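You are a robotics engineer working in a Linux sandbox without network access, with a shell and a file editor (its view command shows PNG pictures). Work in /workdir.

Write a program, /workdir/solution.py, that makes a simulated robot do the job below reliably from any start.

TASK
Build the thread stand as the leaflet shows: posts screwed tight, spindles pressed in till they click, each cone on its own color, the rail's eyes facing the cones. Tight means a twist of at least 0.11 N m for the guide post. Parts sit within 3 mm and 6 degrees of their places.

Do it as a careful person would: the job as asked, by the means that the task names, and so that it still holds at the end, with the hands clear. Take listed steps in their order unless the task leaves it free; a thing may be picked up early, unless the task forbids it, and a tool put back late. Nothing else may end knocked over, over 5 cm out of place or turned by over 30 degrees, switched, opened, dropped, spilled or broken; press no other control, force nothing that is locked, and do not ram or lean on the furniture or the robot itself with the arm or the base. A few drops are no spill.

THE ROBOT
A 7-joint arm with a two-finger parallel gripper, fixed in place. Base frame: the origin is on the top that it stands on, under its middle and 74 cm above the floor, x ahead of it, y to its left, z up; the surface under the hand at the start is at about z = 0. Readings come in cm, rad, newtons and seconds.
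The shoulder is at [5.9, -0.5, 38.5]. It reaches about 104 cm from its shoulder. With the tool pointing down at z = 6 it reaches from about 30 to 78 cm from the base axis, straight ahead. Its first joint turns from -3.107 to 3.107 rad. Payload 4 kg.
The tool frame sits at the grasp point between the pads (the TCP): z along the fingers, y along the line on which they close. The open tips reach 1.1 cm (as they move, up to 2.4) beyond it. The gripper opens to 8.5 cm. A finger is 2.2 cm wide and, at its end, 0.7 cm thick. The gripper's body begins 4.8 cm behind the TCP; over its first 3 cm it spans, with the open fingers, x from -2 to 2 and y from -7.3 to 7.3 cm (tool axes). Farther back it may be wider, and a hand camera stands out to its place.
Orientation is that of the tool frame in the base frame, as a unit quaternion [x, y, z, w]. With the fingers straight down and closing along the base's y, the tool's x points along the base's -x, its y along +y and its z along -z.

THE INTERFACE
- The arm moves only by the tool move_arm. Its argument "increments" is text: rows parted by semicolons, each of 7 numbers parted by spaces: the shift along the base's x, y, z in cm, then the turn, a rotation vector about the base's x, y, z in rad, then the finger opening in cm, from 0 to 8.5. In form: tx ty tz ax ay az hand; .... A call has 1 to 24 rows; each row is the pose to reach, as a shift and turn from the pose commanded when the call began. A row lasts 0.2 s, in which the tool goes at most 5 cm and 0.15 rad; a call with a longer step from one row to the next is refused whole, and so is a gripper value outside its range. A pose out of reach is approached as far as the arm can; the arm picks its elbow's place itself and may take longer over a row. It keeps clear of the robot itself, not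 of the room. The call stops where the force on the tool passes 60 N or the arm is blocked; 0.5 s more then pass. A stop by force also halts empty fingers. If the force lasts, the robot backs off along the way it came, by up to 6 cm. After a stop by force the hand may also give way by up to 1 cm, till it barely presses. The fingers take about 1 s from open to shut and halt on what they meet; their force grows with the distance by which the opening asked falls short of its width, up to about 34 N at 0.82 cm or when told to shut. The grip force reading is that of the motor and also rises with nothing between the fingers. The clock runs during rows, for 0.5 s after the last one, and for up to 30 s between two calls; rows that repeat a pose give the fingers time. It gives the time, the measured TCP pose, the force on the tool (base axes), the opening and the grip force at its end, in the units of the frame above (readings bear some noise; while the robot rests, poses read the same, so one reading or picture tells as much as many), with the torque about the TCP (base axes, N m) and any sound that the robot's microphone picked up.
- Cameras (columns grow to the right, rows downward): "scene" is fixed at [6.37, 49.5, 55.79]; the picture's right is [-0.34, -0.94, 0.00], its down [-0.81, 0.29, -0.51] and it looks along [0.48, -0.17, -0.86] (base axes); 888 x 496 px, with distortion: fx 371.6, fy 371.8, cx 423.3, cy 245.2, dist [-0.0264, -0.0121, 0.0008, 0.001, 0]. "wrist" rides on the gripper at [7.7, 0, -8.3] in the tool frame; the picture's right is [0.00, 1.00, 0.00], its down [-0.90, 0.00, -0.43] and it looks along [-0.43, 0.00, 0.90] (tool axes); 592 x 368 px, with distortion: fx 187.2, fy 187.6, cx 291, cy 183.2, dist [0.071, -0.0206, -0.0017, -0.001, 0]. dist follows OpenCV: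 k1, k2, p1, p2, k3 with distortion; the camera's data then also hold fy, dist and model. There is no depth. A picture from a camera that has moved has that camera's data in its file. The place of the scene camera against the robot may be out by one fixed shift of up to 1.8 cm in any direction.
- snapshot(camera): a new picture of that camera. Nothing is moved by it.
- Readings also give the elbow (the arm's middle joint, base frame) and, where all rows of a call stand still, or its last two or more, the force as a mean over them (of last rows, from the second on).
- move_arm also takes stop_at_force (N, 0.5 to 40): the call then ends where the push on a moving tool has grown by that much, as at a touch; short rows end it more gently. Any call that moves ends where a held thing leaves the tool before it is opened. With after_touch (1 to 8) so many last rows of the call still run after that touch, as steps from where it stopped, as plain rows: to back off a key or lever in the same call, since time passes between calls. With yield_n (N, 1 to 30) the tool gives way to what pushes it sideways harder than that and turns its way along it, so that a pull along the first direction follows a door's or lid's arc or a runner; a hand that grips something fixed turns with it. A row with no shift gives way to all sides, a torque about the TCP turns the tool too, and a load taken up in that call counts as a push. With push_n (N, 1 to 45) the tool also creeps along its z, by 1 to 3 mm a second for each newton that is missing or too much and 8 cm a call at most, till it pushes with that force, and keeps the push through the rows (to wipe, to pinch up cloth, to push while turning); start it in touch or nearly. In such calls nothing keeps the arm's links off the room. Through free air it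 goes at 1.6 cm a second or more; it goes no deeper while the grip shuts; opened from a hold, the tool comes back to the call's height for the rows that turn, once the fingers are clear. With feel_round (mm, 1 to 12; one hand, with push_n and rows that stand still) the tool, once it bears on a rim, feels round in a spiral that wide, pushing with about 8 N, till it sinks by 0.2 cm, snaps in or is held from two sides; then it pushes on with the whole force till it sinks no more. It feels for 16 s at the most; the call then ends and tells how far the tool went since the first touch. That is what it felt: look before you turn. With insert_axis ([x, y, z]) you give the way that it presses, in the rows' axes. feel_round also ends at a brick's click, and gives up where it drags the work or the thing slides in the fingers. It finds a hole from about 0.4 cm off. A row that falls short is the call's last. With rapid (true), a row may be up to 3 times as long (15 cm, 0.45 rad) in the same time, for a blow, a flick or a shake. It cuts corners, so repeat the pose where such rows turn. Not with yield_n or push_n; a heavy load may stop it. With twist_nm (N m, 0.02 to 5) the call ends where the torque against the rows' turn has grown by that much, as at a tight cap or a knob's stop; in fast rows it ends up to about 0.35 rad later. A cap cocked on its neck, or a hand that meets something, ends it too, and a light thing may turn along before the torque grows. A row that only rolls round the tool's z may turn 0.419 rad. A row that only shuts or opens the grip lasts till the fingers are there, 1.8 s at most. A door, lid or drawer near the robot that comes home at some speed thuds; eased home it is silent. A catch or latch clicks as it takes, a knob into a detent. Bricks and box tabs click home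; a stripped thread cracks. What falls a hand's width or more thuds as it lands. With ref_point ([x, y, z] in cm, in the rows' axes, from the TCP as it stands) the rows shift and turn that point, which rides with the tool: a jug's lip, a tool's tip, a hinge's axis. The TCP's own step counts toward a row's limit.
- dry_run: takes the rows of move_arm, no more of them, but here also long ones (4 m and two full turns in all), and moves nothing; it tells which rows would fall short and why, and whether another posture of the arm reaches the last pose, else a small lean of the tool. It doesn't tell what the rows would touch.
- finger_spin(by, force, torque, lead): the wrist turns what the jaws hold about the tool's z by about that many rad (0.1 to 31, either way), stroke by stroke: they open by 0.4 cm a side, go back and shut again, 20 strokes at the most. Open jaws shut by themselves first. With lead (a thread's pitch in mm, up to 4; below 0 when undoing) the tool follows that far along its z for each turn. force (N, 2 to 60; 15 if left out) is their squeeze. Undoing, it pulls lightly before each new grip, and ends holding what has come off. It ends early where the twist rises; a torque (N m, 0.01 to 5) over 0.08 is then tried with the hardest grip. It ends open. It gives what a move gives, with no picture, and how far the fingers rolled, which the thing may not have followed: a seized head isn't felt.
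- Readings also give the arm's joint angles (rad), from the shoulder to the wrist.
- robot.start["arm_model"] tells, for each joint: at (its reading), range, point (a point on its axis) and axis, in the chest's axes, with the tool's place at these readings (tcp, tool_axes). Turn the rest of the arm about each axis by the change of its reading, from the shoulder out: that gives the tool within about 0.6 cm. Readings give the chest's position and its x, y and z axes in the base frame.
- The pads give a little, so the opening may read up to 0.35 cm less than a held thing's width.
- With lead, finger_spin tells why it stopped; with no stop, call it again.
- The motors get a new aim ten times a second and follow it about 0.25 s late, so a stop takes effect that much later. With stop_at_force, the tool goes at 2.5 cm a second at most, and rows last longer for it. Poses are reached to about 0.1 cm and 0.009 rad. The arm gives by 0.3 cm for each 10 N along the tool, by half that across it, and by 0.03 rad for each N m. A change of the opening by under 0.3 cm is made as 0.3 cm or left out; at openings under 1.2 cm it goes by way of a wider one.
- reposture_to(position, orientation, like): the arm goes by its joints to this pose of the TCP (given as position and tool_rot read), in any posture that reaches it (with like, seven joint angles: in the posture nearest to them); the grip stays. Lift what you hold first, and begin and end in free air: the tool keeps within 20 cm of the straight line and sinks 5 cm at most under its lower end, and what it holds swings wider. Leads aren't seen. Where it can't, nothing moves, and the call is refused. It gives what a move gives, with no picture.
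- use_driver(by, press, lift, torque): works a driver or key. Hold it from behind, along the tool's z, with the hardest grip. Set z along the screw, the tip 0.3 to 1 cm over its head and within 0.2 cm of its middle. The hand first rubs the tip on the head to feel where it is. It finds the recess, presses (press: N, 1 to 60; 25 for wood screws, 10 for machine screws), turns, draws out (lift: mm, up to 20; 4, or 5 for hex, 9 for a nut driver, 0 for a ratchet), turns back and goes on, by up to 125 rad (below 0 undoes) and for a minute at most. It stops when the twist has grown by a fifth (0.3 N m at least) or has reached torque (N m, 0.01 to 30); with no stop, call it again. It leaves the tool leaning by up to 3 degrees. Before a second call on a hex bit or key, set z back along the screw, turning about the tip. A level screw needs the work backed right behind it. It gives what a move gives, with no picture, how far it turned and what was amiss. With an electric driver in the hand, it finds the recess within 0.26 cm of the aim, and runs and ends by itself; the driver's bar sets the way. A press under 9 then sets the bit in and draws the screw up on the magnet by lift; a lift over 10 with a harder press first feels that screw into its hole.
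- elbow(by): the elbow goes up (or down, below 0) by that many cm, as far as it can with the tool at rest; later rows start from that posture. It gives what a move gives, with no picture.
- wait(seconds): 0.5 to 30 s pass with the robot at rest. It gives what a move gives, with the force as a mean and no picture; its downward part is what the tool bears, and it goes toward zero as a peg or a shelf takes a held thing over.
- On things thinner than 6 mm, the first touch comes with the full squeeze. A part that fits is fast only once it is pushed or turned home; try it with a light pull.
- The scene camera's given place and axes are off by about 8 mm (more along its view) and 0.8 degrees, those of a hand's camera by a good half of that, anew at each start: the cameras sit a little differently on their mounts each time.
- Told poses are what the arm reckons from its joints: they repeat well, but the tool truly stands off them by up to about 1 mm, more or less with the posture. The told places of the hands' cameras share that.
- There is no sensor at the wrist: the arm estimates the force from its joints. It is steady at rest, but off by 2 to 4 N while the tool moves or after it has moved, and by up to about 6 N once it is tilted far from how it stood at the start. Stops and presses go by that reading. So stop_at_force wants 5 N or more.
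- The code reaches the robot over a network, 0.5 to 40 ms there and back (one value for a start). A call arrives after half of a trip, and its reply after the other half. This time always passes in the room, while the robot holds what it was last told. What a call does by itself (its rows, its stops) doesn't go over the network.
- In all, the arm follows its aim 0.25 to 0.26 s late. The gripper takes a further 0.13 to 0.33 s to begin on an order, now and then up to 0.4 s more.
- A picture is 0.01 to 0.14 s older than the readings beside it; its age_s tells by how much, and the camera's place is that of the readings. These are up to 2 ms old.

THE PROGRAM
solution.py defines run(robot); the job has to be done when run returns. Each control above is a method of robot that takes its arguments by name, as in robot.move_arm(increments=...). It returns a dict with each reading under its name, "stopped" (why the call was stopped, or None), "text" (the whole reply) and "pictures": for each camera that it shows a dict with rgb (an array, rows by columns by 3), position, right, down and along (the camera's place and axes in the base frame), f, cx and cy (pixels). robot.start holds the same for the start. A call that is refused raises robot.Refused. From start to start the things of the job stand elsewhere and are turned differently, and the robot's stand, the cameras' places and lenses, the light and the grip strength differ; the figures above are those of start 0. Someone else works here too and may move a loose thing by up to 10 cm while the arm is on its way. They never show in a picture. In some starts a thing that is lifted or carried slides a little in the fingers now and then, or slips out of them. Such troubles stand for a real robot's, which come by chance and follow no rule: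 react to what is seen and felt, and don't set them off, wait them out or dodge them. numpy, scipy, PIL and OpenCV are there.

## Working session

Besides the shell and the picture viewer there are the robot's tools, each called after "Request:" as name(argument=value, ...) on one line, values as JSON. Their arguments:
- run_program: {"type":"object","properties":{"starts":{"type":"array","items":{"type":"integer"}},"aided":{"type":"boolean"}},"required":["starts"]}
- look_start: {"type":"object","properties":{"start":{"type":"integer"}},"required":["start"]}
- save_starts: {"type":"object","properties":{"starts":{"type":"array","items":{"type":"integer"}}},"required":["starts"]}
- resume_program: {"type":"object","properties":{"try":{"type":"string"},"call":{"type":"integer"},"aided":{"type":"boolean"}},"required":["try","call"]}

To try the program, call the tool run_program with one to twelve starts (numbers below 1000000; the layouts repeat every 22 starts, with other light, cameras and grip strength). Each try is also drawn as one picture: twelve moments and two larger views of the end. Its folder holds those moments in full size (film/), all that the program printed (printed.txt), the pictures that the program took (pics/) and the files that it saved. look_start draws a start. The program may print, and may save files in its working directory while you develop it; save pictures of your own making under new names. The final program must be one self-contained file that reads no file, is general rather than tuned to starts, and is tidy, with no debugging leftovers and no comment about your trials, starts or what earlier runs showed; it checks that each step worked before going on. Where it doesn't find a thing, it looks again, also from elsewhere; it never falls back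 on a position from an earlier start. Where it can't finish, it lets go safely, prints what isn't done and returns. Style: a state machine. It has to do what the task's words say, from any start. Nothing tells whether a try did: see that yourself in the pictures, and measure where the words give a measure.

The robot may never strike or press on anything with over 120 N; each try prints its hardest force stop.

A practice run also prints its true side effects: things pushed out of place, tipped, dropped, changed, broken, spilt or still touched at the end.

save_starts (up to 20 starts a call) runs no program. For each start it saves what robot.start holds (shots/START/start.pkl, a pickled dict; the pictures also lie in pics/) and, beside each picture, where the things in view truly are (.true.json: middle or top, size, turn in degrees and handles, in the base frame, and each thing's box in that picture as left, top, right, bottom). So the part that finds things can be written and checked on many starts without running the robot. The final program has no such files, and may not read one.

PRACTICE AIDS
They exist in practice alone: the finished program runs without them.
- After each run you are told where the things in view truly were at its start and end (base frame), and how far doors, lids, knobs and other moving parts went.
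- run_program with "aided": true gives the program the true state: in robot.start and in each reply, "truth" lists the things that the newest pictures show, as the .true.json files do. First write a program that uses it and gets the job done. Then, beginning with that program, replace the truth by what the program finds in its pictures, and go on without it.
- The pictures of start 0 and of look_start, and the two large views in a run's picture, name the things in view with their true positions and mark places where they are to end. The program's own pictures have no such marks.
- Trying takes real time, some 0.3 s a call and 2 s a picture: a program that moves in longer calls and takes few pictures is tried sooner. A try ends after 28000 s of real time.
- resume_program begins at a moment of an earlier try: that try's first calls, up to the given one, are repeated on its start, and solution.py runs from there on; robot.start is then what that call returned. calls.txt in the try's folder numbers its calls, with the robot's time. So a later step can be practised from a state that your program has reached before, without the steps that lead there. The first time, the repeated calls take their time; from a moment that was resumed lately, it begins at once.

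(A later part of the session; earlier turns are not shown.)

```bash
cd /workdir; cat src/70_job.py
```

```text
# ---------------------------------------------------------------- the job

MOST_STEPS, MOST_TRIES, MOST_TOUCHES = 500, 14, 7  # in all; fresh starts for a seat; goes at a seat with one grip
HOVER = 1.8  # of a carried part over its first touch
TIGHT, POST_TORQUE = 0.11, 0.25  # N m
HARDEST_PRESS = 48


def dither(count):
    """Level shifts that wind outward from none, for a part that misses its seat."""
    return 0.05 * np.sqrt(count) * heading(2.4 * count)


class Job:
    """A state machine: each state is a method that returns the next one, or None at the end."""

    def __init__(self, robot):
        self.robot, self.scene = robot, Scene()
        self.arm = Arm(robot, self.scene)
        self.planner = Planner(self.arm)
        self.seats = seats_of(self.scene)
        self.seat = self.part = self.plan = self.inspected = None
        self.views = []
        self.touches = self.surveys = self.final_checks = 0

    def run(self):
        state, steps = self.find_base, 0
        while state:
            steps += 1
            try:
                state = state() if steps < MOST_STEPS else self.finish()
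            except (Setback, self.robot.Refused) as trouble:
                print(f"{state.__name__}: {trouble}")
                state = self.recover if steps < MOST_STEPS + 3 else None
        missing = [seat.name for seat in self.seats if seat.part is None]
        print("Not done: " + "; ".join(missing) if missing else "The thread stand is built.")

    # -- getting to know the table

    def find_base(self):
        scene, arm = self.scene, self.arm
        self.surveys += 1
        if self.surveys > 4:
            return self.finish
        fixed = View(self.robot.snapshot(camera="scene")["pictures"]["scene"], np.zeros(6))
        aim = fixed.pose.p - fixed.pose.axis * fixed.pose.p[2] / fixed.pose.axis[2]
        scene.base, alike = search_base([fixed], aim, 40)
        here, there = bearing(arm.tool.p - arm.shoulder), bearing(aim - arm.shoulder)
        targets = [at_height(arm.shoulder, 0) + 58 * heading(a) for a in (there, here, 2 * there - here)]
        for target in ([scene.base.p] if alike > 0.75 else []) + targets:
            self.views = arm.look_at(target, 40, 0, 15 * DEG)
            scene.base, alike = search_base(self.views, target, 35) if self.views else (None, 0)
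            if alike > 0.75:
                return self.survey
        raise Setback("the base is not to be seen")

    def survey(self):
        """Sees the whole mat from high up, and learns how the wrist camera sits."""
        scene, arm = self.scene, self.arm
        middle = scene.base([*BOARD_MIDDLE, 0])
        sideways = heading(bearing(middle - arm.shoulder) + np.pi / 2)
        for offset, roll, pitch in ((-24, 0, 15), (-8, 90, 0), (8, -90, 0), (24, 0, 15), (34, 0, 25)):
            self.views += arm.look_at(middle + offset * sideways, 37, roll * DEG, pitch * DEG)
        scene.learn_colour(self.views)
        for view in self.views:
            scene.classify(view)
        scene.mount, scene.base, miss = calibrate(self.views, scene.base)
        scene.mat, alike = search_mat(self.views, middle)
        if miss > 0.5 or alike < 0.4:
            raise Setback("the pictures of the base and the mat do not agree")
        scene.bank = search_bank(self.views, scene.mat)
        self.find_parts()
        scene.holders = []
        scene.add_holder(scene.posts)
        scene.add_holder(scene.spindles)
        scene.surveyed = True
        return self.calibrate_closely

    def calibrate_closely(self):
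        scene = self.scene
        close = [view for roll, pitch in ((-90, 0), (0, 12), (90, 0), (90, -24))
                 for view in self.arm.look_at(scene.base.p, 20, roll * DEG, pitch * DEG)]
        mount, base, miss = calibrate(self.views + close, scene.base)
        if miss > 0.35:
            scene.surveyed = False
            raise Setback("the base has moved while it was measured")
        scene.mount, scene.base = mount, base
        for part in scene.others():
            scene.measure(part, self.views)
        return self.choose if all(part.pose for part in scene.parts) else self.search_table

    def find_parts(self):
        """Checks every loose part against the last views, then looks for those not seen; tells whether all are."""
        scene = self.scene
        for part in scene.others():
            if not part.done and any(scene.is_missing(part, view) for view in self.views):
                part.pose = None
        for part in scene.parts:
            if part.pose is None:
                scene.search(part, self.views)
        return all(part.pose for part in scene.parts)

    def search_table(self):
        """Looks the mat over from new places until every part is found again."""
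        scene, arm = self.scene, self.arm
        for stations in (((0, 0, 0), (26, 0, 0), (-26, 0, 0)),
                         ((-38, 0, 45), (-10, -8, -90), (14, -8, 90), (42, 0, -45)),
                         ((24, 10, 90), (0, 12, -90), (-24, 10, 90))):
            self.views = [view for x, y, roll in stations
                          for view in arm.look_at(scene.mat([x, y, 0]), 37, roll * DEG, 12 * DEG * (roll == 0))]
            scene.track_base(self.views)
            if self.views and self.find_parts():
                break
        return self.choose

    def look_round(self, target, distance, count):
        """Adds views of a point from other sides till there are so many, and measures the base in them."""
        for _ in range(count - len(self.views)):
            self.views += self.arm.look_at(target, distance, unlike=self.views)
        if not self.views:
            raise Setback("there is no place to look from")
        self.scene.track_base(self.views)

    # -- picking a part up

    def choose(self):
        """Takes the next open seat and the part that is easiest to bring there."""
        base = self.scene.base
        self.seat = seat = next((seat for seat in self.seats if seat.part is None), None)
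        if seat is None:
            return self.check_all
        seat.tries += 1
        parts = [part for part in seat.parts if part.pose and not part.done]
        if not parts:
            seat.tries += 3
            return self.search_table if seat.tries <= MOST_TRIES else self.finish
        self.part = part = min(parts, key=lambda part: (not seat.holds(part, base), not part.upright,
                                                        np.linalg.norm(part.middle - base([*seat.place, 0]))))
        if part.home and seat.holds(part, base):
            return self.accept
        if seat.tries > MOST_TRIES:
            return self.finish
        self.arm.right_elbow()
        return self.make_plan if part.upright or part is self.inspected else self.inspect

    def inspect(self):
        """Measures the part closely from two sides."""
        scene, part, self.views = self.scene, self.part, []
        self.look_round(part.middle, 24, 2)
        if scene.measure(part, self.views, rough=True) < CERTAIN and not scene.search(part, self.views, part.middle, 30):
            return self.search_table
        self.inspected = part
        return self.choose if self.find_parts() or self.seat.tries > 3 else self.search_table

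    def make_plan(self):
        part, seat, planner = self.part, self.seat, self.planner
        self.inspected = None
        if seat.shape in (POST, SPINDLE) and seat.holds(part, self.scene.base):
            self.plan = planner.in_place(part)
        else:
            self.plan = planner.to_seat(part, seat) or planner.to_free_spot(part, seat)
        if self.plan is None:
            raise Setback(f"there is no way to grip the {part.name}")
        return self.approach

    def approach(self):
        """Goes over the part, and measures it once more from there."""
        scene, arm, part, plan = self.scene, self.arm, self.part, self.plan
        hold = part.pose.inverse() @ plan.pick
        gates = [plan.pick.shifted(-back * plan.pick.axis) for back in np.arange(5, 12)]
        tips = np.array([part.distance(gate([0, 0, 2.4])) for gate in gates])
        gate = gates[np.argmax(np.minimum(tips, 2.5))]
        arm.travel(arm.line([arm.coordinates(gate)] * 2, 1)[0], plan.opening)
        view, before, middle = arm.look(), part.pose, part.middle
        scene.track_base([view])
        if scene.measure(part, [view]) < FOUND or np.linalg.norm(part.middle - middle) > 0.7:
            print(f"the {part.name} is not where it was")
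            return self.inspect
        if self.seat.tries < 4 and any(scene.is_missing(other, view) for other in scene.others(part) if not other.done):
            print("another part is not where it was")
            return self.search_table
        if part.upright:
            part.pose = Pose(part.pose.p, swing(before.axis, part.pose.axis) @ before.R)
            plan.pick = plan.pick.shifted(part.pose(hold.p) - plan.pick.p)
            grip = plan.pick.inverse() @ part.pose
            plan.grip = Pose(grip.p * [1, 0, 1], swing(grip.axis, grip.axis * [1, 0, 1]) @ grip.R)
        else:
            plan.pick = part.pose @ hold
        return self.grip

    def grip(self):
        arm, part, plan = self.arm, self.part, self.plan
        back = (plan.pick.p - arm.tool.p) @ plan.pick.axis
        arm.go_straight(plan.pick.shifted(-min(back, 5) * plan.pick.axis))
        if arm.go_straight(plan.pick, step=0.5, stop_at_force=12):
            raise Setback(f"the hand met something on its way to the {part.name}")
        arm.set_fingers(0)
        if not -0.45 < arm.width - plan.width < 0.45 + plan.askew:
            raise Setback(f"the fingers closed on {arm.width:.1f} cm, not on the {part.name}")
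        arm.held, arm.held_width = part, arm.width
        arm.grip = plan.grip if arm.width - plan.width < 0.45 else arm.tool.inverse() @ part.pose
        part.pose, part.home, self.touches = arm.tool @ arm.grip, False, 0
        return self.carry if plan.goal else self.sink

    # -- bringing it to its seat

    def carry(self):
        """Lifts the part and brings it over its goal."""
        arm, seat = self.arm, self.seat
        if arm.gaps([arm.tool])[0] < 1.2:
            arm.back_out(UP)
        if self.plan.seated:
            self.plan = self.planner.onward(self.part, seat)
        rise = HOVER + (seat.entry - seat.home if self.plan.seated else 0)
        arm.travel((self.plan.goal @ arm.grip.inverse()).shifted(rise * UP))
        return self.align if self.plan.seated else self.put_down

    def measure_in_hand(self):
        """Measures how the part lies in the fingers, and gives the picture."""
        arm = self.arm
        view = arm.look()
        if self.scene.measure_held(arm.held, arm.tool, view) < 0.25:
            print(f"the {arm.held.name} is hard to make out in the fingers")
            arm.held.pose = arm.tool @ arm.grip
        arm.grip = arm.tool.inverse() @ arm.held.pose
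        return view

    def put_down(self):
        """Sets the part on the mat, to grip it afresh."""
        arm, part, goal = self.arm, self.part, self.plan.goal
        self.measure_in_hand()
        arm.bring(arm.grip.p, part.pose.p, swing(part.pose.axis, goal.axis))
        arm.lower(max(part.pose.p[2] - goal.p[2], 0), 7)
        self.withdraw()
        return self.inspect

    def withdraw(self):
        self.arm.let_go()
        self.arm.back_out(-self.arm.tool.axis)

    def height(self):
        """Of the held part's lower end over the base's top."""
        return self.part.pose.p[2] - self.scene.base.p[2]

    def align(self):
        """Measures part and base in one picture, and brings the part upright to just over its seat."""
        scene, arm, part, seat = self.scene, self.arm, self.part, self.seat
        self.touches += 1
        if self.touches > MOST_TOUCHES:
            raise Setback(f"the {part.name} does not go into its seat")
        scene.track_base([self.measure_in_hand()])
        if seat.shape is RAIL:
            foot, axis = UP * RAIL.length / 2, part.pose.R[:, 1] * np.sign(part.pose.R[2, 1])
            goal = scene.base([*seat.place, seat.entry + RAIL.half[1] + HOVER])
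        else:
            foot, axis = np.zeros(3), part.pose.axis
            goal = scene.base([*seat.place, seat.entry + 0.5]) + dither(self.touches - 1)
        lean = angle_between(axis, UP)
        if lean > 5 * DEG or np.linalg.norm((part.pose(foot) - goal)[:2]) > 1.5:
            print(f"the {part.name} has slid in the fingers, or the base has moved")
            return self.carry
        if lean > 1 * DEG:
            arm.bring(arm.grip(foot), part.pose(foot), swing(axis, UP))
        if seat.shape is RAIL:
            return self.mount_rail
        arm.bring(arm.grip(foot), goal)
        return self.sink

    def sink(self):
        """Pushes a round part gently down into its seat, feeling for the way if it bears on a rim."""
        arm, part, seat = self.arm, self.part, self.seat
        arm.lower(max(self.height() - seat.home, 0), 9)
        if self.height() > seat.sunk and seat.shape in (POST, SPINDLE, CUSHION):
            arm.follow([arm.aim] * 2, push_n=12, feel_round=3, insert_axis=[0, 0, -1])
        if self.height() > seat.sunk:
            self.measure_in_hand()
        if self.height() > seat.sunk:
            arm.go_straight(Pose(arm.tool.p + (seat.entry + HOVER - self.height()) * UP, arm.aim.R), step=0.6)
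            return self.align
        if not arm.stopped:
            arm.go_straight(arm.tool)
        if seat.shape not in (POST, SPINDLE):
            part.home = True
        if part.home or tilt_of(arm.tool) > 6 * DEG or np.linalg.norm(arm.grip.inverse().p[:2]) > 0.4:
            return self.release
        return self.screw if seat.shape is POST else self.press

    def screw(self):
        arm, part = self.arm, self.part
        arm.held = None
        for _ in range(4):
            arm.note(self.robot.finger_spin(by=31, lead=1.0, torque=POST_TORQUE))
            arm.opening = arm.width
            if arm.stopped:
                break
        slipping = re.search(r"at about ([0-9.]+) N m", arm.stopped)
        part.home = "torque asked" in arm.stopped or bool(slipping and float(slipping.group(1)) > 1.4 * TIGHT)
        if not part.home:
            raise Setback(f"the post has not come tight: {arm.stopped}")
        return self.release

    def press(self):
        """Presses harder and harder till the click, giving way to the side; with no click, tries a light pull."""
        arm, part = self.arm, self.part
        start, slack = arm.aim, arm.force
        for _ in range(14):
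            push = arm.force - slack
            if part.home or push[2] > HARDEST_PRESS or arm.shift(0.015 * push * [1, 1, 0] - 0.35 * UP, step=0.2):
                break
        bottom = Pose(arm.tool.p, start.R)
        if not part.home:
            arm.go_straight(bottom.shifted(0.6 * UP), step=0.4)
            part.home = arm.tool.p[2] - bottom.p[2] < 0.35
        arm.go_straight(bottom, step=0.6)
        return self.release

    def find_pins(self):
        """The tops of the two pins in the order of the rail's holes, from a look past the rail at the nearer post."""
        scene, arm, rail = self.scene, self.arm, self.part
        sides = [arm.aim.shifted(side * scene.base.R[:, 1]) for side in (-3.2, 3.2)]
        arm.go_straight(sides[np.argmax(np.minimum(arm.gaps(sides), 1.5) + [arm.reaches(side) for side in sides])])
        view = arm.look()
        scene.track_base([view])
        pins = scene.base(np.c_[STUDS, [POST.length] * 2])
        pins = pins if (pins[1] - pins[0]) @ rail.pose.axis > 0 else pins[::-1]
        post = min(scene.posts, key=lambda post: np.linalg.norm(post.middle - view.pose.p))
        if scene.measure(post, [view]) > FOUND:
            offset = min(post.pose(UP * POST.length) - pins, key=np.linalg.norm)
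            pins = pins + offset * [1, 1, 0] * (np.linalg.norm(offset) < 0.5)
        return pins

    def mount_rail(self):
        """Lowers the rail onto the pins; an end that bears on its pin is lifted a little and tried beside."""
        arm, rail, seat = self.arm, self.part, self.seat
        pins, middle = self.find_pins(), UP * RAIL.length / 2
        for count in range(13):
            holes = rail.pose(RAIL.hole_centres)
            heights = holes[:, 2] - RAIL.half[1] - self.scene.base.p[2]
            if heights.max() < seat.sunk:
                rail.home = True
                return self.release
            free = heights > seat.entry - 0.5
            lift = seat.entry + 0.35 - heights[free].min() if free.any() else 0.2
            aims = np.where(free[:, None], pins + dither(count), holes)
            for _ in range(3):
                turn = wrap(bearing(aims[1] - aims[0]) - bearing(rail.pose.axis))
                arm.bring(arm.grip(middle), at_height(aims.mean(0), holes[:, 2].mean() + lift), rot(turn * UP))
                if abs(wrap(bearing(aims[1] - aims[0]) - bearing(rail.pose.axis))) < 0.004:
                    break
            arm.lower(heights.mean() + lift - seat.home, 6 if free.any() else 12)
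            self.measure_in_hand()
        arm.shift((seat.entry + HOVER - heights.min()) * UP, step=0.4)
        self.touches += 1
        return self.align

    # -- making sure

    def release(self):
        if self.part.shape is POST:
            self.part.pose = Pose(self.scene.base([*self.seat.place, 0 if self.part.home else THREAD]))
        self.withdraw()
        self.views = [self.arm.look()]
        return self.verify

    def seen_seated(self):
        """Whether the last views show the part in its seat; None if they do not tell."""
        scene, part, felt = self.scene, self.part, self.part.pose
        for rough, least in ((False, FOUND), (True, CERTAIN)):
            if scene.measure(part, self.views, rough) > least:
                return self.seat.holds(part, scene.base)
            part.pose = felt
        return False if any(scene.is_missing(part, view) for view in self.views) else None

    def verify(self):
        """Sees whether the part has stayed where it was left, from up to three sides."""
        part, felt = self.part, self.part.pose
        for count in (1, 2, 3):
            part.pose = felt
            self.look_round(part.middle, 24, count)
            seated = self.seen_seated()
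            if seated:
                return self.choose
        if seated is None:
            print(f"the {part.name} is hard to make out in its seat")
            return self.choose
        print(f"the {part.name} is not in its seat")
        part.home = False
        return self.inspect

    def accept(self):
        self.seat.part, self.part.done = self.part, True
        return self.choose

    def check_all(self):
        """Looks the whole stand over, and opens again any seat that does not show its part."""
        self.final_checks, self.views = self.final_checks + 1, []
        if self.final_checks > 4:
            return self.finish
        self.look_round(self.scene.base([*BOARD_MIDDLE, 6]), 30, 2)
        for self.seat in self.seats:
            self.part, left = self.seat.part, self.seat.part.pose
            if self.part.shape is not SPINDLE and self.seen_seated() is False:
                self.seat.part, self.part.done, self.part.pose, self.views = None, False, left, []
                return self.verify
        return self.finish

    # -- when things go wrong

    def let_down(self):
        """Lowers what is held till it rests, lets go and gets the hand clear."""
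        arm = self.arm
        if arm.held:
            arm.lower(max(arm.held.pose.p[2] - self.scene.ground(arm.held.pose.p), 0), 8)
        self.withdraw()

    def recover(self):
        """Gets the hand empty and clear, and takes stock."""
        if self.arm.held and self.plan.seated:
            self.plan.seated = False
            self.plan = self.planner.onward(self.part)
            return self.carry
        self.let_down()
        if not self.scene.surveyed:
            return self.find_base
        if self.part and self.part.pose and not self.part.done and self.part is not self.inspected:
            self.inspected = self.part
            return self.inspect
        return self.choose

    def finish(self):
        """Leaves the hand empty and well clear of everything."""
        if self.arm.held or self.arm.gaps([self.arm.tool])[0] < 1.5:
            self.let_down()
        return None


def run(robot):
    Job(robot).run()
```

```bash
cd /workdir; cat dev/kin.py dev/mock.py dev/patch.py dev/cases.py; cat /tmp/h2.py
```

```text
import numpy as np, cv2
from scipy.spatial.transform import Rotation as _R
class Kin:
    def __init__(s,start):
        m=start['arm_model']; c=np.array(start['chest position'])
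        s.q0=np.array(m['at']); s.P=np.array(m['point'])+c; s.A=np.array(m['axis']); s.A/=np.linalg.norm(s.A,axis=1)[:,None]; s.lim=np.array(m['range'])
        s.tcp=np.array(m['tcp'])+c; s.R=np.array(m['tool_axes']).T
    def fk(s,q):
        R=np.eye(3); t=np.zeros(3); P=[];A=[]
        for p,a,d in zip(s.P,s.A,q-s.q0):
            P.append(R@p+t); A.append(R@a); r=cv2.Rodrigues(a*d)[0]; t=t+R@(p-r@p); R=R@r
        x=R@s.tcp+t; P=np.array(P); A=np.array(A)
        return x,R@s.R,np.vstack([np.cross(A,x-P).T/100,A.T]),P
    def track(s,q,p,R,k=0,its=4,damp=1e-4):
        for _ in range(its):
            x,Q,J,P=s.fk(q); e=np.r_[(p-x)/100,cv2.Rodrigues(R@Q.T)[0].ravel()]
            d=J.T@np.linalg.solve(J@J.T+damp*np.eye(6),e); d*=min(1,.3/np.abs(d).max())
            q=np.clip(q+d,s.lim[:,0],s.lim[:,1])
        return q,np.linalg.norm(e[:3])*100,np.linalg.norm(e[3:])
"""Kinematic mock: python3 dev/mock.py layout seed slip_prob [v]"""
import sys; sys.path.insert(0,'/workdir/dev')
exec(open("/workdir/dev/lib.py").read())
DS=[0,1,2,8,12,15,17,18,23,26,31,33]
import copy, traceback
CAM=Pose(CAMERA,np.column_stack([[0,1,0],unit(np.array([-.9,0,-.43])),unit(np.array([-.43,0,.9]))]))
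W=None
class View:
    def __init__(s,picture,mount,tool=None,opening=None):
        s.pose=tool@CAM if tool else Pose([6.4,49.5,55.8],np.column_stack([[-.34,-.94,0],[-.81,.29,-.51],[.48,-.17,-.86]])); s.tool=tool
        s.state=[(p,p.pose) for p in W.S.parts]
    def sees(s,pt):
        q=s.pose.local(pt); return q[2]>1 and abs(q[0]/q[2])<1.45 and abs(q[1]/q[2])<.9
def noisy(pose,sd=.05): return pose.shifted(W.rng.normal(0,sd,3))
def truths(part,views):
    for v in views[::-1]:
        for p,pose in v.state:
            if p.name==part.name and v.sees(pose(UP*p.shape.length/2)): yield pose
def as_seen(part,pose,like=None):
    if part.shape is RAIL:
        if like is not None and like.axis@pose.axis<0: pose=turned_over(pose)
        return noisy(pose)
    ref=like or along(pose.p,pose.axis)
    return noisy(Pose(pose.p,swing(ref.axis,pose.axis)@ref.R))
mid=lambda part,pose:pose(UP*part.shape.length/2)
def m_search(s,part,views,near=None,radius=np.inf):
    part.pose=None
    for pose in truths(part,views):
        if all(np.linalg.norm(o.middle-mid(part,pose))>1.5 for o in s.others(part) if o.name==part.name) and (near is None or np.linalg.norm((mid(part,pose)-near)[:2])<radius):
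            part.pose=as_seen(part,pose); return True
    return False
def m_measure(s,part,views,rough=False):
    for pose in truths(part,views):
        if np.linalg.norm(mid(part,pose)-part.middle)<(2 if rough else 1) and abs(pose.axis@part.pose.axis)>.95:
            part.pose=as_seen(part,pose,part.pose); return .8
    return .1
def m_held(s,part,tool,view):
    if W.held: part.pose=as_seen(part,W.held.pose,part.pose); return .7
    return .1
def m_missing(s,part,view):
    return view.sees(part.middle) and np.linalg.norm(part.middle-view.pose.p)<50 and not any(np.linalg.norm(mid(part,p)-part.middle)<3 for p in truths(part,[view]))
def m_track(s,views):
    if any(v.sees(W.S.base.p) for v in views): s.move_base(W.S.base.shifted(W.rng.normal(0,.02,3)*[1,1,0])); return True
    return False
Scene.search,Scene.measure,Scene.measure_held,Scene.is_missing,Scene.track_base=m_search,m_measure,m_held,m_missing,m_track
Scene.classify=lambda s,v:None; Scene.learn_colour=lambda s,v:None
search_base=lambda v,m,r:(W.S.base,.9); search_mat=lambda v,m:(W.S.mat,.9); search_bank=lambda v,m:W.S.bank
calibrate=lambda v,b:(np.zeros(6),W.S.base,.1)
def square(p,tool,y):
    if p.shape is not RAIL: return y
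    k=int(abs(p.pose.R[:,1]@tool.R[:,1])>.7); n=p.pose.R[:,k]*np.sign(p.pose.R[:,k]@tool.R[:,1]); R=swing(n,tool.R[:,1]); c=p.middle
    p.pose=Pose(c+R@(p.pose.p-c),R@p.pose.R); return tool.local(c)[1]+np.array([-1,1])*RAIL.half[k]
class World:
    mock=1
    class Refused(Exception): pass
    def __init__(s,lay,seed,slip):
        s.rng=np.random.default_rng(seed*100+lay); s.slip=slip; s.t=0; s.held=None; s.width=8.5; s.heard=None; s.F=0; s.mingap=(9,''); s.events=[]
        S=s.S=pickle.load(open(f'/workdir/dev/world{lay}.pkl','rb'))
        s.S=Scene(); s.S.base=Pose(*S['base']); s.S.mat=Pose(*S['mat']); s.S.bank=Bank(s.S.mat,*S['bank']); s.S.surveyed=True
        for p,q in zip(s.S.parts,S['parts']): p.pose=Pose(*q)
        s.S.add_holder(s.S.posts); s.S.add_holder(s.S.spindles)
        s.start=dict(S['start']); s.tool=s.aim=pose_of(s.start); s.q7=s.start['joint angles'][6]
        s.kin=Arm(s,s.S); s.seats=seats_of(s.S); s.fast=set()
    def reply(s,stopped=None,**k):
        r=dict(time_s=s.t,position=list(np.round(s.tool.p+s.rng.normal(0,.03,3),2)),tool_rot=list(Rotation.from_matrix(s.tool.R).as_quat()),contact_force=[0,0,round(s.F,1)],grip_width=round(s.width,2),stopped=stopped,heard=s.heard,text='',**k)
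        r['joint angles']=[0,0,0,0,0,0,s.q7]; s.heard=None; return r
    def snapshot(s,camera):
        return dict(pictures={camera:dict(rgb=np.zeros((2,2,3),np.uint8))},truth=[dict(name=_NM[p.name.split()[-1]],centre=p.middle+(p.pose.R[:,0]*1.05 if p.shape is RAIL else 0),tilt=round(angle_between(p.pose.axis,UP)/DEG)) for p in s.S.parts])
    def parse(s,inc,limit):
        rows=np.array([r.split() for r in inc.split(';')],float); assert 1<=len(rows)<=24,len(rows)
        poses=[Pose(s.aim.p+r[:3],rot(r[3:6])@s.aim.R) for r in rows]
        for a,b in zip([s.aim]+poses,poses):
            if limit and (np.linalg.norm(a.p-b.p)>5 or np.linalg.norm(rotvec(a.R@b.R.T))>.15): s.events.append('REFUSED'); raise s.Refused('step too long')
        return poses,rows[:,6]
    def dry_run(s,increments):
        poses,_=s.parse(increments,False); q=s.q7; bad=False
        for p in poses:
            q+=wrap(s.kin.roll(p)-q); bad|=abs(q)>3.05 or np.linalg.norm(s.kin.span(p))>73
        return dict(text='rows fall short' if bad else 'ok')
    def floor_gap(s,part,pose):
        """height of a part over its support, and the seat it is in"""
        S=s.S; loc=S.base.inverse()@pose; best=None
        for seat in s.seats:
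            if seat.shape is RAIL and part.shape is RAIL:
                h=np.array(sorted(loc(RAIL.hole_centres),key=lambda h:h[0])); off=np.linalg.norm(h[:,:2]-STUDS,axis=1).max(); z=h[:,2].min()-.65
                if off<1.2 and z>14: return z-(seat.home if off<.12 or z<15.7 else seat.entry),seat
            elif part.name==seat.parts[0].name and pose.axis[2]>.99:
                off=np.linalg.norm(loc.p[:2]-seat.place); tol={POST:.15,SPINDLE:.08,CUSHION:.12}.get(part.shape,.4)
                if off<.9: return loc.p[2]-((seat.home-.15*(part in s.fast and part.shape is SPINDLE)) if off<tol or loc.p[2]<seat.entry-.3 else seat.entry),seat
        if pose.axis[2]>.98:
            g=float(S.ground(pose.p)); return pose.p[2]-g+(1.4 if g==HOLDER_TOP and part.shape in(POST,SPINDLE) else 0),None
        b=part.shape.balls(); c=pose(b[:,:3]); return (c[:,2]-b[:,3]-S.ground(c)).min(),None
    def drop(s,part,msg):
        for _ in range(300):
            c=part.middle+s.rng.normal(0,4,3); lying=s.rng.random()<(.95 if part.shape in(POST,SPINDLE,RAIL) else .6) or part.shape is RAIL
            if lying:
                o,a=s.S.lying(part.shape,c[None],heading(s.rng.uniform(0,7))[None]); pose=along(o[0],a[0])
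                if part.shape is RAIL and s.rng.random()<.5: pose=pose@level([0,0,0],np.pi)
            else: pose=Pose(at_height(c,s.S.ground(c)))
            b=part.shape.balls()
            if s.S.clearance(pose(b[:,:3])+.12*UP,b[:,3],[part],10)>0: break
        part.pose=pose; s.events.append(f'{msg} {part.name} {"lying" if lying else "up"} z{part.middle[2]:.1f}'); _say('   WORLD',s.events[-1],part.middle)
    def fingers(s,want):
        if s.held and want>s.width+.2:
            p,s.held=s.held,None; gap,seat=s.floor_gap(p,p.pose)
            if gap>1.2 or (not seat and p.upright and p.shape in(POST,SPINDLE) and s.S.ground(p.pose.p)!=HOLDER_TOP): s.drop(p,'DROPPED')
            else: p.pose=p.pose.shifted(-gap*UP)
        if want<s.width and not s.held:
            for p in s.S.parts:
                pts=s.tool(grid([-1,0,1],np.arange(-4.2,4.2,.05),[-1,0,1,1.8])); inside=p.distance(pts)<=.001
                if inside.any():
                    y=s.tool.local(pts[inside])[:,1]
                    if want<np.ptp(y) and np.abs(y).max()<s.width/2+.1:
                        y=square(p,s.tool,y); p.pose=p.pose.shifted(-s.tool.R[:,1]*(y.max()+y.min())/2); s.held=p; s.grip=s.tool.inverse()@p.pose; s.width=np.ptp(y); s.z0=s.tool.p[2]; s.will=s.rng.random()<s.slip; s.when=s.rng.uniform(2,40); s.went=0
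        if not s.held: s.width=want
    def move_arm(s,increments,stop_at_force=None,push_n=None,feel_round=None,insert_axis=None):
        poses,hands=s.parse(increments,True); s.t+=.5; s.fingers(hands[0]); F0=s.F
        if feel_round and s.held:
            s.t+=10; gap,seat=s.floor_gap(s.held,s.held.pose); off=(s.S.base([*seat.place,0])-s.held.pose.p)*[1,1,0] if seat else UP
            if np.linalg.norm(off)<.35:
                s.tool=s.aim=s.tool.shifted(off); s.tool=s.aim=s.tool.shifted(-s.floor_gap(s.held,s.tool@s.grip)[0]*UP); s.held.pose=s.tool@s.grip
                return s.reply('it sank and bears again')
            return s.reply()
        for goal in poses:
            a=s.aim; n=int(np.linalg.norm(goal.p-a.p)/(.1 if stop_at_force else 1))+1; s.t+=.2
            for t in np.arange(1,n+1)/n:
                last=s.tool; s.aim=s.tool=Pose(a.p+t*(goal.p-a.p),rot(t*rotvec(goal.R@a.R.T))@a.R); s.F=0
                s.q7+=wrap(s.kin.roll(s.tool)-s.q7)
                if abs(s.q7)>3.1 or np.linalg.norm(s.kin.span(s.tool))>73.3: s.events.append(f'OUT OF REACH {_REC[0].n} {s.q7:.1f}')
                if s.held:
                    p=s.held; gap,seat=s.floor_gap(p,s.tool@s.grip)
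                    if p in s.fast: gap=(s.tool@s.grip).p[2]-p.pose.p[2]; s.tool=s.tool.shifted(-gap*UP); s.F=-18*gap
                    elif gap<0: s.tool=s.tool.shifted(-gap*UP); s.F=-18*gap
                    if seat and p.shape is SPINDLE and s.F>25 and p not in s.fast and (s.tool@s.grip).p[2]-s.S.base.p[2]<-1: s.fast.add(p); s.heard='snap'
                    p.pose=s.tool@s.grip; s.went+=np.linalg.norm(s.tool.p-last.p)
                    if s.will and s.went>s.when and gap>1.5:
                        s.held=None; s.width=0; s.drop(p,'slip'); s.aim=s.tool; return s.reply('the held thing left the tool')
                    if s.F>60 or stop_at_force and s.F-F0>stop_at_force: s.aim=s.tool; s.F=0; return s.reply('the force on the tool changed')
                if t==1:
                    b=hand_balls(s.width); c=s.tool(b[:,:3]); r=b[:,3]
                    for o in s.S.others(s.held):
                        g=(o.distance(c)-r).min()
                        if s.held and not(seat and (o.shape is SPINDLE or o.shape is POST and p.shape is RAIL)):
                            own=p.shape.balls(); g=min(g,(o.distance(p.pose(own[:,:3]))-own[:,3]).min())
                        if g<s.mingap[0] and s.width>.1: s.mingap=(round(float(g),2),o.name,_REC[0].n)
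                    g=min((c[:,2]-r-s.S.ground(c)).min(),(s.S.bank.distance(c)-r).min())
                    if g<s.mingap[0]: s.mingap=(round(float(g),2),'ground',_REC[0].n)
        return s.reply()
    def finger_spin(s,by,lead,torque):
        p=s.held; s.t+=120; s.held=None; s.width+=.8
        if p and s.floor_gap(p,p.pose)[1] and p.pose.p[2]-s.S.base.p[2]<.6:
            d=s.S.base.p[2]-p.pose.p[2]; p.pose=p.pose.shifted(d*UP); s.tool=s.aim=s.tool.shifted(d*UP); s.fast.add(p)
            return s.reply('the twist at the wrist rose to the torque asked for',**{'fingers rolled':25 if d<-.2 else .5})
        if p: s.drop(p,'SPUN OFF')
        return s.reply('the grip shut on nothing',**{'fingers rolled':1})
    def elbow(s,by): return s.reply()
_src=open('/workdir/dev/patch.py').read().replace('_LIMIT = 1300','_LIMIT = 4000'); exec(_src)
def one(lay,seed,slip,verbose=False):
    global W
    W=World(lay,seed,slip); _print(f'--- layout {lay} seed {seed}')
    try: run(W)
    except Exception: _print("".join(traceback.format_exc().splitlines(True)[-7:]))
    bad=[seat.name for seat in W.seats if not any(seat.holds(p,W.S.base) and (p in W.fast or p.shape not in(POST,SPINDLE)) for p in seat.parts)]
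    _print('RESULT',lay,seed,'OK' if not bad else f'FAIL {len(bad)} {bad[0]}','gap',W.mingap,[e for i,e in enumerate(W.events) if e not in W.events[i-1:i]])
    open(f'/tmp/mock_{lay}_{seed}.txt','w').write('\n'.join(_LINES))
if __name__=='__main__':
    for lay in (sorted(DS) if sys.argv[1]=='all' else map(int,sys.argv[1].split(','))): one(lay,int(sys.argv[2]),float(sys.argv[3]))


# ================= DEV ONLY =================
import pickle as _pk, time as _tm
np.set_printoptions(suppress=True, precision=2, linewidth=200)
_LIMIT = 1300
_NM = {'post': 'guide post', 'spindle': 'cone spindle', 'cone': 'quilting cone', 'pincushion': 'round pincushion', 'rail': 'thread guide rail'}
class _Out(Exception): pass
class _Rec:
    def __init__(s, r):
        s.r = r; s.Refused = r.Refused; s.start = r.start; s.log = [('start', {}, s.slim(r.start))]; s.truth = []; s.n = 0; s.job = None; s.t = 0; s.real = {}; s.text = []
    def slim(s, d):
        d = dict(d)
        if d.get('pictures'): d['pictures'] = {k: {**v, 'rgb': None} for k, v in d['pictures'].items()}
        return d
    def __getattr__(s, name):
        def call(**kw):
            s.n += 1; t0 = _tm.time()
            if s.t > _LIMIT: raise _Out
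            try: r = getattr(s.r, name)(**kw)
            except s.Refused as e:
                s.log.append((name, kw, str(e))); _say('   REFUSED', name, str(e)[:200]); raise
            s.real[name] = s.real.get(name, 0) + _tm.time() - t0
            s.log.append((name, kw, s.slim(r))); s.t = r.get('time_s') or s.t
            if name == 'snapshot': s.truth = r.get('truth') or []
            elif name == 'dry_run':
                if 'fall short' in r['text']: _say(f'   #{s.n} dry', r['text'][:160])
            elif r['stopped'] or r.get('heard') or len(kw) > 1 or abs(r['contact_force'][2]) > 7 or name != 'move_arm':
                o = {k[:6]: v for k, v in kw.items() if k not in ('increments', 'insert_axis')}
                _say(f'   #{s.n}', name[:6], o, r['position'], 'F', r['contact_force'], 'w', r['grip_width'], (r['stopped'] or '')[:60], r.get('heard') or '', r.get('fingers rolled') or '')
            return r
        return call
_LINES = []; _print = print
def _say(*a): _LINES.append(' '.join(map(str, a)))
def print(*a): _say('!!', *a); _print(f'[{_REC[0].t:.0f}]', *a)
_REC = [None]
def _err(p):
    if p.pose is None: return 'none'
    c = p.middle + (p.pose.R[:, 0] * 1.05 if p.shape is RAIL else 0)
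    T = [t for t in _REC[0].truth if t['name'] == _NM[p.name.split()[-1]]]
    tilt = np.arccos(np.clip(p.pose.axis[2], -1, 1)) / DEG
    if not T: return f'at {c} tilt {tilt:.1f}'
    t = min(T, key=lambda t: np.linalg.norm(c - t['centre']))
    return f"at {c} err {c - t['centre']} tilt {tilt:.1f}/{t.get('tilt')}" + (f" yaw {bearing(p.pose.axis) / DEG:.1f}/{t.get('yaw')}" if tilt > 45 else '')
def _wrap(cls, name, after):
    f = getattr(cls, name)
    def g(*a, **k):
        r = f(*a, **k); after(r, *a, **k); return r
    g.__name__ = name; setattr(cls, name, g)
def _patch():
    depth = [0]
    for n in [n for n in vars(Job) if not n.startswith('_') and n not in ('run', 'height', 'find_parts', 'withdraw', 'measure_in_hand', 'look_round', 'seen_seated')]:
        def mk(f, n):
            def g(s, *a):
                _say(f'== {n} #{_REC[0].n} t={_REC[0].t:.0f} {s.part.name if s.part else ""} q={np.round(s.arm.joints, 1)[2:]}'); return f(s, *a)
            g.__name__ = n; return g
        setattr(Job, n, mk(getattr(Job, n), n))
    f0 = Scene.search
    def srch(s, p, *a, **k):
        depth[0] += 1; r = f0(s, p, *a, **k); depth[0] -= 1; _say('   search', p.name, r, _err(p)); return r
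    Scene.search = srch
    _wrap(Scene, 'measure', lambda r, s, p, v, rough=False: depth[0] or _say(f'   measure #{_REC[0].n} {p.name} q={r:.2f}', _err(p)))
    _wrap(Scene, 'measure_held', lambda r, s, p, t, v: _say(f'   held #{_REC[0].n} q={r:.2f} slid', t.local(p.middle) - _REC[0].job.arm.grip(UP * p.shape.length / 2), rotvec((t.inverse() @ p.pose).R @ _REC[0].job.arm.grip.R.T) / DEG, _err(p)))
    def tb(r, s, v):
        T = [t for t in _REC[0].truth if 'base' in t['name']]
        _say('   base', r, s.base.p, f'{s.base.yaw / DEG:.2f}', T and s.base([*BOARD_MIDDLE, -.7]) - T[0]['centre'])
    _wrap(Scene, 'track_base', tb)
    _wrap(Scene, 'is_missing', lambda r, s, p, v: r and _say('   missing', p.name, _err(p)))
    _wrap(Job, 'calibrate_closely', lambda r, s: tb(list(map(float, np.round(s.scene.mount, 4))), s.scene, 0))
    _wrap(Job, 'make_plan', lambda r, s: _say(f'   plan roll {s.arm.roll(s.plan.pick) / DEG:.0f} tilt {tilt_of(s.plan.pick) / DEG:.0f} hold {s.plan.grip.inverse().p}', s.plan.goal and f'-> seated {s.plan.seated} {s.plan.goal.p} roll {s.arm.roll(s.plan.goal @ s.plan.grip.inverse()) / DEG:.0f} tilt {tilt_of(s.plan.goal @ s.plan.grip.inverse()) / DEG:.0f}'))
    _wrap(Job, 'sink', lambda r, s: _say(f'   sunk -> {r.__name__} h={s.height():.2f} off', s.scene.base.local(s.part.pose.p)[:2] - s.seat.place))
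    _wrap(Job, 'seen_seated', lambda r, s: _say(f'   seated {r} off', (s.scene.base.local(s.part.middle)[:2] - s.seat.place).round(2)))
    _wrap(Job, 'accept', lambda r, s: _print(f'{s.part.name.split()[0][:5]}@{_REC[0].t:.0f}', end=' '))
def run(robot):
    if _REC[0] is None: _patch()
    rec = _REC[0] = _Rec(robot); job = rec.job = Job(rec); t0 = _tm.time(); del _LINES[:]
    try: job.run()
    except _Out: _print('OUT OF TIME')
    finally:
        if type(robot).__name__ != 'World':
            _pk.dump(rec.log, open('log.pkl', 'wb')); open('trace.txt', 'w').write('\n'.join(_LINES))
        _print(f'real {_tm.time() - t0:.0f}s cpu {_tm.process_time():.0f}s calls {rec.n} robot {rec.t:.0f}', {k: int(v) for k, v in rec.real.items()})
exec(open('/workdir/dev/lib.py').read())
_NM = {'post': 'guide post', 'spindle': 'cone spindle', 'cone': 'quilting cone', 'pincushion': 'round pincushion', 'rail': 'thread guide rail'}
RUNS={}
def cases(run):
    if run not in RUNS:
        R=RUNS[run]=Run(run); R.cases=pickle.load(open(R.d+'/cases.pkl','rb'))
        for c in R.cases: c['run']=run
    return RUNS[run].cases
def ortho(q):
    u,_,vt=np.linalg.svd(q[1]); return Pose(q[0],u@vt)
def setup(c):
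    R=RUNS[c['run']]; st=c['state']; S=R.S=Scene(); S.mount,S.mat_colour=st['mount'],st['mc']; S.base,S.mat=ortho(st['base']),ortho(st['mat']); S.bank=Bank(S.mat,*st['bank'])
    S.holders=[Block(Pose(*p),n,o) for p,n,o in st['holders']]; S.surveyed=True
    for p,(q,p.home,p.done) in zip(S.parts,st['parts']): p.pose=q and ortho(q)
    return S,(S.parts[c['part']] if c['part'] is not None else None),[R.view(n) for n in c['views']]
def sane(c): return abs(np.linalg.det(c['state']['base'][1])-1)<1e-3
def centre(p): return p.middle+(p.pose.R[:,0]*1.05 if p.shape is RAIL else 0)
def truth(c,p):
    L=RUNS[c['run']].L; T=[t for n in c['views'] for t in L[n][2].get('truth',[]) if t['name']==_NM[p.name.split()[-1]]]
    return min(T,key=lambda t:np.linalg.norm(centre(p)-t['centre'])) if T else None
def bias(c):
    L=RUNS[c['run']].L; b=ortho(c['state']['base'])
    for n in range(c['n'],0,-1):
        for t in (L[n][2].get('truth',[]) if L[n][0]=='snapshot' else []):
            if 'base' in t['name']: return b([*BOARD_MIDDLE,-.7])-t['centre']
def report(c,p):
    if p.pose is None: return 'none'
    t=truth(c,p); tilt=angle_between(p.pose.axis,UP)/DEG
    return f"{centre(p).round(2)} err {(centre(p)-t['centre']-bias(c)).round(2)} tilt {tilt:.1f}/{t['tilt']}" if t else f'{centre(p)} no truth'
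def case(run,n,kind,k=0): return [c for c in cases(run) if c['n']==n and c['kind']==kind][k]
ALL=[f'018_start{s}' for s in (0,1,2,5,6,11,15,17)]
exec(open('/workdir/dev/cases.py').read())
def errs(c,p):
    t=truth(c,p); tilt=angle_between(p.pose.axis,UP)/DEG
    if p.shape is RAIL: tilt=np.arccos(abs(p.pose.R[2,1]))/DEG
    return np.r_[c['views'] and tool.R.T@(centre(p)-t['centre']-bias(c)),tilt-t['tilt']]
if len(sys.argv)>1: exec(open(sys.argv[1]).read())
E={}
for run in ALL:
    for c in cases(run):
        if c['kind']=='measure_held' and not(run.endswith('t5') and 90<c['n']<200):
            S,p,(v,)=setup(c); tool=v.tool; e0=errs(c,p); q=S.measure_held(p,v.tool,v); e1=errs(c,p)
            E.setdefault(p.name.split()[-1],[]).append(np.r_[e0,e1])
            if np.abs(e0[:3]).max()>.22 or np.abs(e1[:3]).max()>.2 or max(abs(e0[3]),abs(e1[3]))>1.3: print(run[4:],c['n'],c['caller'][:5],p.name,'prior',e0.round(2),'fit',e1.round(2),f'{q:.2f}')
for k,e in E.items(): e=np.array(e); print(k,len(e),'median prior',np.median(np.abs(e[:,:4]),0),'fit',np.median(np.abs(e[:,4:]),0),'mean fit',e[:,4:].mean(0),'rms',np.sqrt((e[:,4:]**2).mean(0)))
```

```bash
cd /workdir; cat dev/ed.py dev/lib.py; grep -n "elbow" runs/018_start*/trace.txt | head -20; cat runs/018_start1/printed.txt | head -20
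```

```text
def sub(f,old,new):
    s=open(f).read(); assert s.count(old)==1,(f,old[:50],s.count(old)); open(f,'w').write(s.replace(old,new))
def cut(f,a,b,new):
    s=open(f).read(); i=s.index(a); j=s.index(b,i) if b else len(s); open(f,'w').write(s[:i]+new+s[j:])
G,SH,V,SC,A,P,J=['/workdir/src/'+n+'.py' for n in ('10_geometry','20_shapes','30_vision','40_scene','50_arm','60_plan','70_job')]
import sys,time,glob,pickle,json; sys.path.insert(0,'/workdir/dev')
for _f in sorted(glob.glob('/workdir/src/*.py')): exec(compile(open(_f).read(),_f,'exec'))
np.set_printoptions(suppress=True,precision=3,linewidth=200)
PAL=dict(mat=(120,130,150),wood=(230,190,130),carpet=(170,140,150),white=(255,255,255),pink=(255,0,200),yellow=(255,255,0),blue=(0,0,255),teal=(0,220,200),black=(0,0,0),brown=(110,50,0),red=(255,0,0))
def seg(v):
    im=sum(v.shares[k].astype(np.float32)[...,None]*PAL[k] for k in PAL)+np.maximum(1-sum(v.shares[k].astype(np.float32) for k in PAL),0)[...,None]*[0,255,0]
    im[v.hand>0]=im[v.hand>0]*.5+[0,60,0]; return im
def mont(f,ims,cols=3,sc=1):
    ims=[cv2.resize(np.clip(i,0,255).astype(np.uint8),None,fx=sc,fy=sc,interpolation=cv2.INTER_AREA if sc<1 else cv2.INTER_CUBIC) for i in ims]
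    h=max(i.shape[0] for i in ims); w=max(i.shape[1] for i in ims); ims=[np.pad(i,((0,h-i.shape[0]),(0,w-i.shape[1]),(0,0))) for i in ims]
    while len(ims)%cols: ims.append(ims[0]*0)
    cv2.imwrite(f,np.vstack([np.hstack(ims[i:i+cols]) for i in range(0,len(ims),cols)])[:,:,::-1])
def mkview(vv,mount=np.zeros(6)):
    l=vv['last']; return View(vv['pic'],mount,Pose(l['position'],Rotation.from_quat(l['tool_rot']).as_matrix()),l['grip_width'])
def truth_of(d):
    T={}
    for vv in d['views']+[d['start']]:
        for t in vv['truth']: T[t['name'],tuple(t['centre'])]=t
    return list(T.values())
def rgb(v): return v.light**(1/2.2)*255
def overlay(v,shape,pose,sc=4,pad=14,cover=None,floor=-9):
    pts=shape.edges(pose.local(v.pose.p))[0]; px,ok=v.project(pose(pts))
    if ok.sum()<3: return np.zeros((8,8,3))
    lo=np.maximum(px[ok].min(0)-pad,0).astype(int); hi=(px[ok].max(0)+pad).astype(int)
    im=cv2.resize(rgb(v)[lo[1]:hi[1],lo[0]:hi[0]],None,fx=sc,fy=sc,interpolation=cv2.INTER_CUBIC).clip(0,255).astype(np.uint8)
    for q in px[ok]: cv2.circle(im,tuple(((q-lo+.5)*sc).astype(int)),1,(0,255,0),-1)
    for q in v.find_edges(shape,pose,v.hand if cover is None else cover,2,floor)[1]: cv2.circle(im,tuple(((q-lo+.5)*sc).astype(int)),1,(255,0,0),-1)
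    return im
def load_scene(s):
    from d0 import DS
    cal=pickle.load(open('/workdir/dev/cal.pkl','rb')); d=DS[s]
    S=Scene(); S.mount=cal[s][0]; S.base=level(cal[s][1],cal[s][2]); vs=[mkview(v,S.mount) for v in d['views']]
    S.learn_colour(vs[:3]); [S.classify(v) for v in vs]
    S.mat,a=search_mat(vs[:4],S.base(np.r_[BOARD_MIDDLE,0])); S.bank=search_bank(vs,S.mat)
    return S,vs,truth_of(d)
def load_log(run):
    L=pickle.load(open(f'/workdir/runs/{run}/log.pkl','rb')); return L
def pose_of(r): return Pose(r['position'],Rotation.from_quat(r['tool_rot']).as_matrix())
def log_view(L,n,mount,cam='wrist'):
    p=dict(L[n][2]['pictures'][cam]); p['rgb']=cv2.imdecode(p['rgb'],1)
    k=n
    while not (isinstance(L[k][2],dict) and 'position' in L[k][2]): k-=1
    return View(p,mount,pose_of(L[k][2]),L[k][2]['grip_width']) if cam=='wrist' else View(p,np.zeros(6))
class Run:
    """pictures of a try, by call number"""
    def __init__(s,run):
        s.d=f'/workdir/runs/{run}'; s.calls={int(l.split()[0]):(float(l.split()[1]),l.split()[3]) for l in open(s.d+'/calls.txt') if l.split()[0].isdigit()}
        files=sorted(glob.glob(s.d+'/pics/*.png'),key=lambda f:int(f.split('/')[-1].split('_')[0]))[2:]
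        s.files=dict(zip([n for n,c in s.calls.items() if c[1]=='snapshot'],files))
        s.start=int(run.split('start')[1]); s.L=None
        import os
        if os.path.exists(s.d+'/log.pkl'): s.L=pickle.load(open(s.d+'/log.pkl','rb')); st=s.L[0][2]
        else: st=pickle.load(open(f'/workdir/shots/{s.start}/start.pkl','rb'))
        w=st['pictures']['wrist']; u,_,vt=np.linalg.svd(np.column_stack([w['right'],w['down'],w['along']]))
        s.cam=pose_of(st).inverse()@Pose(w['position'],u@vt); s.S=None
    def pic(s,n):
        p=json.load(open(s.files[n][:-4]+'.json')); p['rgb']=cv2.imread(s.files[n])[:,:,::-1]; return p
    def reply(s,n):
        while not (isinstance(s.L[n][2],dict) and 'position' in s.L[n][2]): n-=1
        return s.L[n][2]
    def view(s,n,opening=8.5):
        p=s.pic(n); u,_,vt=np.linalg.svd(np.column_stack([p['right'],p['down'],p['along']]))
        tool=Pose(p['position'],u@vt)@s.cam.inverse()
        if s.L: tool,opening=pose_of(s.reply(n)),s.reply(n)['grip_width']
        v=View(p,s.S.mount if s.S else np.zeros(6),tool,opening)
        if s.S and s.S.mat_colour is not None: s.S.classify(v)
        return v
    def near(s,t0,t1=None): return [n for n in s.files if t0<=s.calls[n][0]<=(t1 or t0+1)]
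    def scene(s):
        import os
        S=s.S=Scene(); ns=[n for n in s.files if 'wrist' in s.files[n]][:10]; vs=[s.view(n) for n in ns]; f=s.d+'/scene.pkl'
        if os.path.exists(f):
            d=pickle.load(open(f,'rb')); S.mount,S.mat_colour=d['mount'],d['mc']; S.base,S.mat=Pose(*d['base']),Pose(*d['mat']); S.bank=Bank(S.mat,*d['bank'])
            for p,q in zip(S.parts,d['parts']): p.pose=Pose(*q)
        else:
            S.base=search_base(vs[:1],vs[0].pose([0,0,40]),35)[0]; S.learn_colour(vs[:6]); [S.classify(v) for v in vs]
            S.mount,S.base,m=calibrate(vs,S.base); S.mat=search_mat(vs[:6],S.base([*BOARD_MIDDLE,0]))[0]; S.bank=search_bank(vs[:6],S.mat)
            for p in S.parts: S.search(p,vs[:6])
            pickle.dump(dict(mount=S.mount,mc=S.mat_colour,base=(S.base.p,S.base.R),mat=(S.mat.p,S.mat.R),bank=(S.bank.stations,S.bank.clear),parts=[(p.pose.p,p.pose.R) for p in S.parts]),open(f,'wb'))
        S.add_holder(S.posts); S.add_holder(S.spindles); S.surveyed=True
        return S
    def build(s,k):
        """puts the first k parts in their seats"""
        S=s.S
        for seat,p in list(zip(seats_of(S),[*S.posts,*S.spindles,*S.cones.values(),S.cushion,S.rail]))[:k]:
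            z={POST:0,SPINDLE:-1.25}.get(p.shape,seat.home); pt=S.base([*seat.place,z])
            p.pose=rail_at(pt,S.base.yaw-np.pi/2) if p.shape is RAIL else Pose(pt); p.home=p.done=True
    def sheet(s,ns,f='/workdir/v/a.png',cols=3,sc=.72):
        ims=[]
        for n in ns:
            im=s.pic(n)['rgb'].copy(); cv2.putText(im,f'#{n} t={s.calls[n][0]:.0f}',(5,22),0,.7,(255,255,0),2); ims.append(im)
        mont(f,ims,cols,sc)
runs/018_start15/trace.txt:272:   #246 elbow {'by': 15} [20.3, 54.74, 14.14] F [0.8, -1.1, 1.8] w 8.5   
runs/018_start17/trace.txt:221:   #197 elbow {'by': 15} [42.23, 41.31, 15.32] F [1.2, 0.6, -1.0] w 5.83   
runs/018_start5/trace.txt:118:   #155 elbow {'by': 15} [56.97, 25.0, 28.66] F [0.9, -1.0, -1.1] w 8.48   
runs/018_start5/trace.txt:161:   #194 elbow {'by': 15} [42.1, 39.23, 23.03] F [-2.1, -3.6, -2.9] w 8.53   
runs/018_start5/trace.txt:437:   #588 elbow {'by': 15} [59.57, 22.86, 12.74] F [0.4, -2.2, -3.2] w 8.53   
runs/018_start5/trace.txt:474:   #655 elbow {'by': 15} [45.01, 26.74, 17.51] F [-0.2, -4.1, -0.3] w 8.53   
runs/018_start5/trace.txt:486:   #669 elbow {'by': 15} [56.79, 17.03, 20.85] F [0.3, -3.3, -2.9] w 8.53   
guide@214 guide@361 spind@387 spind@413 spind@441 [492] approach: there is no free way for the hand
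[504] approach: there is no free way for the hand
[516] approach: there is no free way for the hand
[527] approach: there is no free way for the hand
[540] approach: there is no free way for the hand
[551] approach: there is no free way for the hand
[562] approach: there is no free way for the hand
[573] approach: there is no free way for the hand
[584] approach: there is no free way for the hand
[595] approach: there is no free way for the hand
[606] approach: there is no free way for the hand
[618] approach: there is no free way for the hand
[627] Not done: the pink cone on its spindle; the yellow cone on its spindle; the blue cone on its spindle; the pincushion in the brass ring; the rail on the posts' pins
real 3278s cpu 75s calls 723 robot 627 {'snapshot': 64, 'dry_run': 1146, 'move_arm': 846, 'finger_spin': 1053}
```

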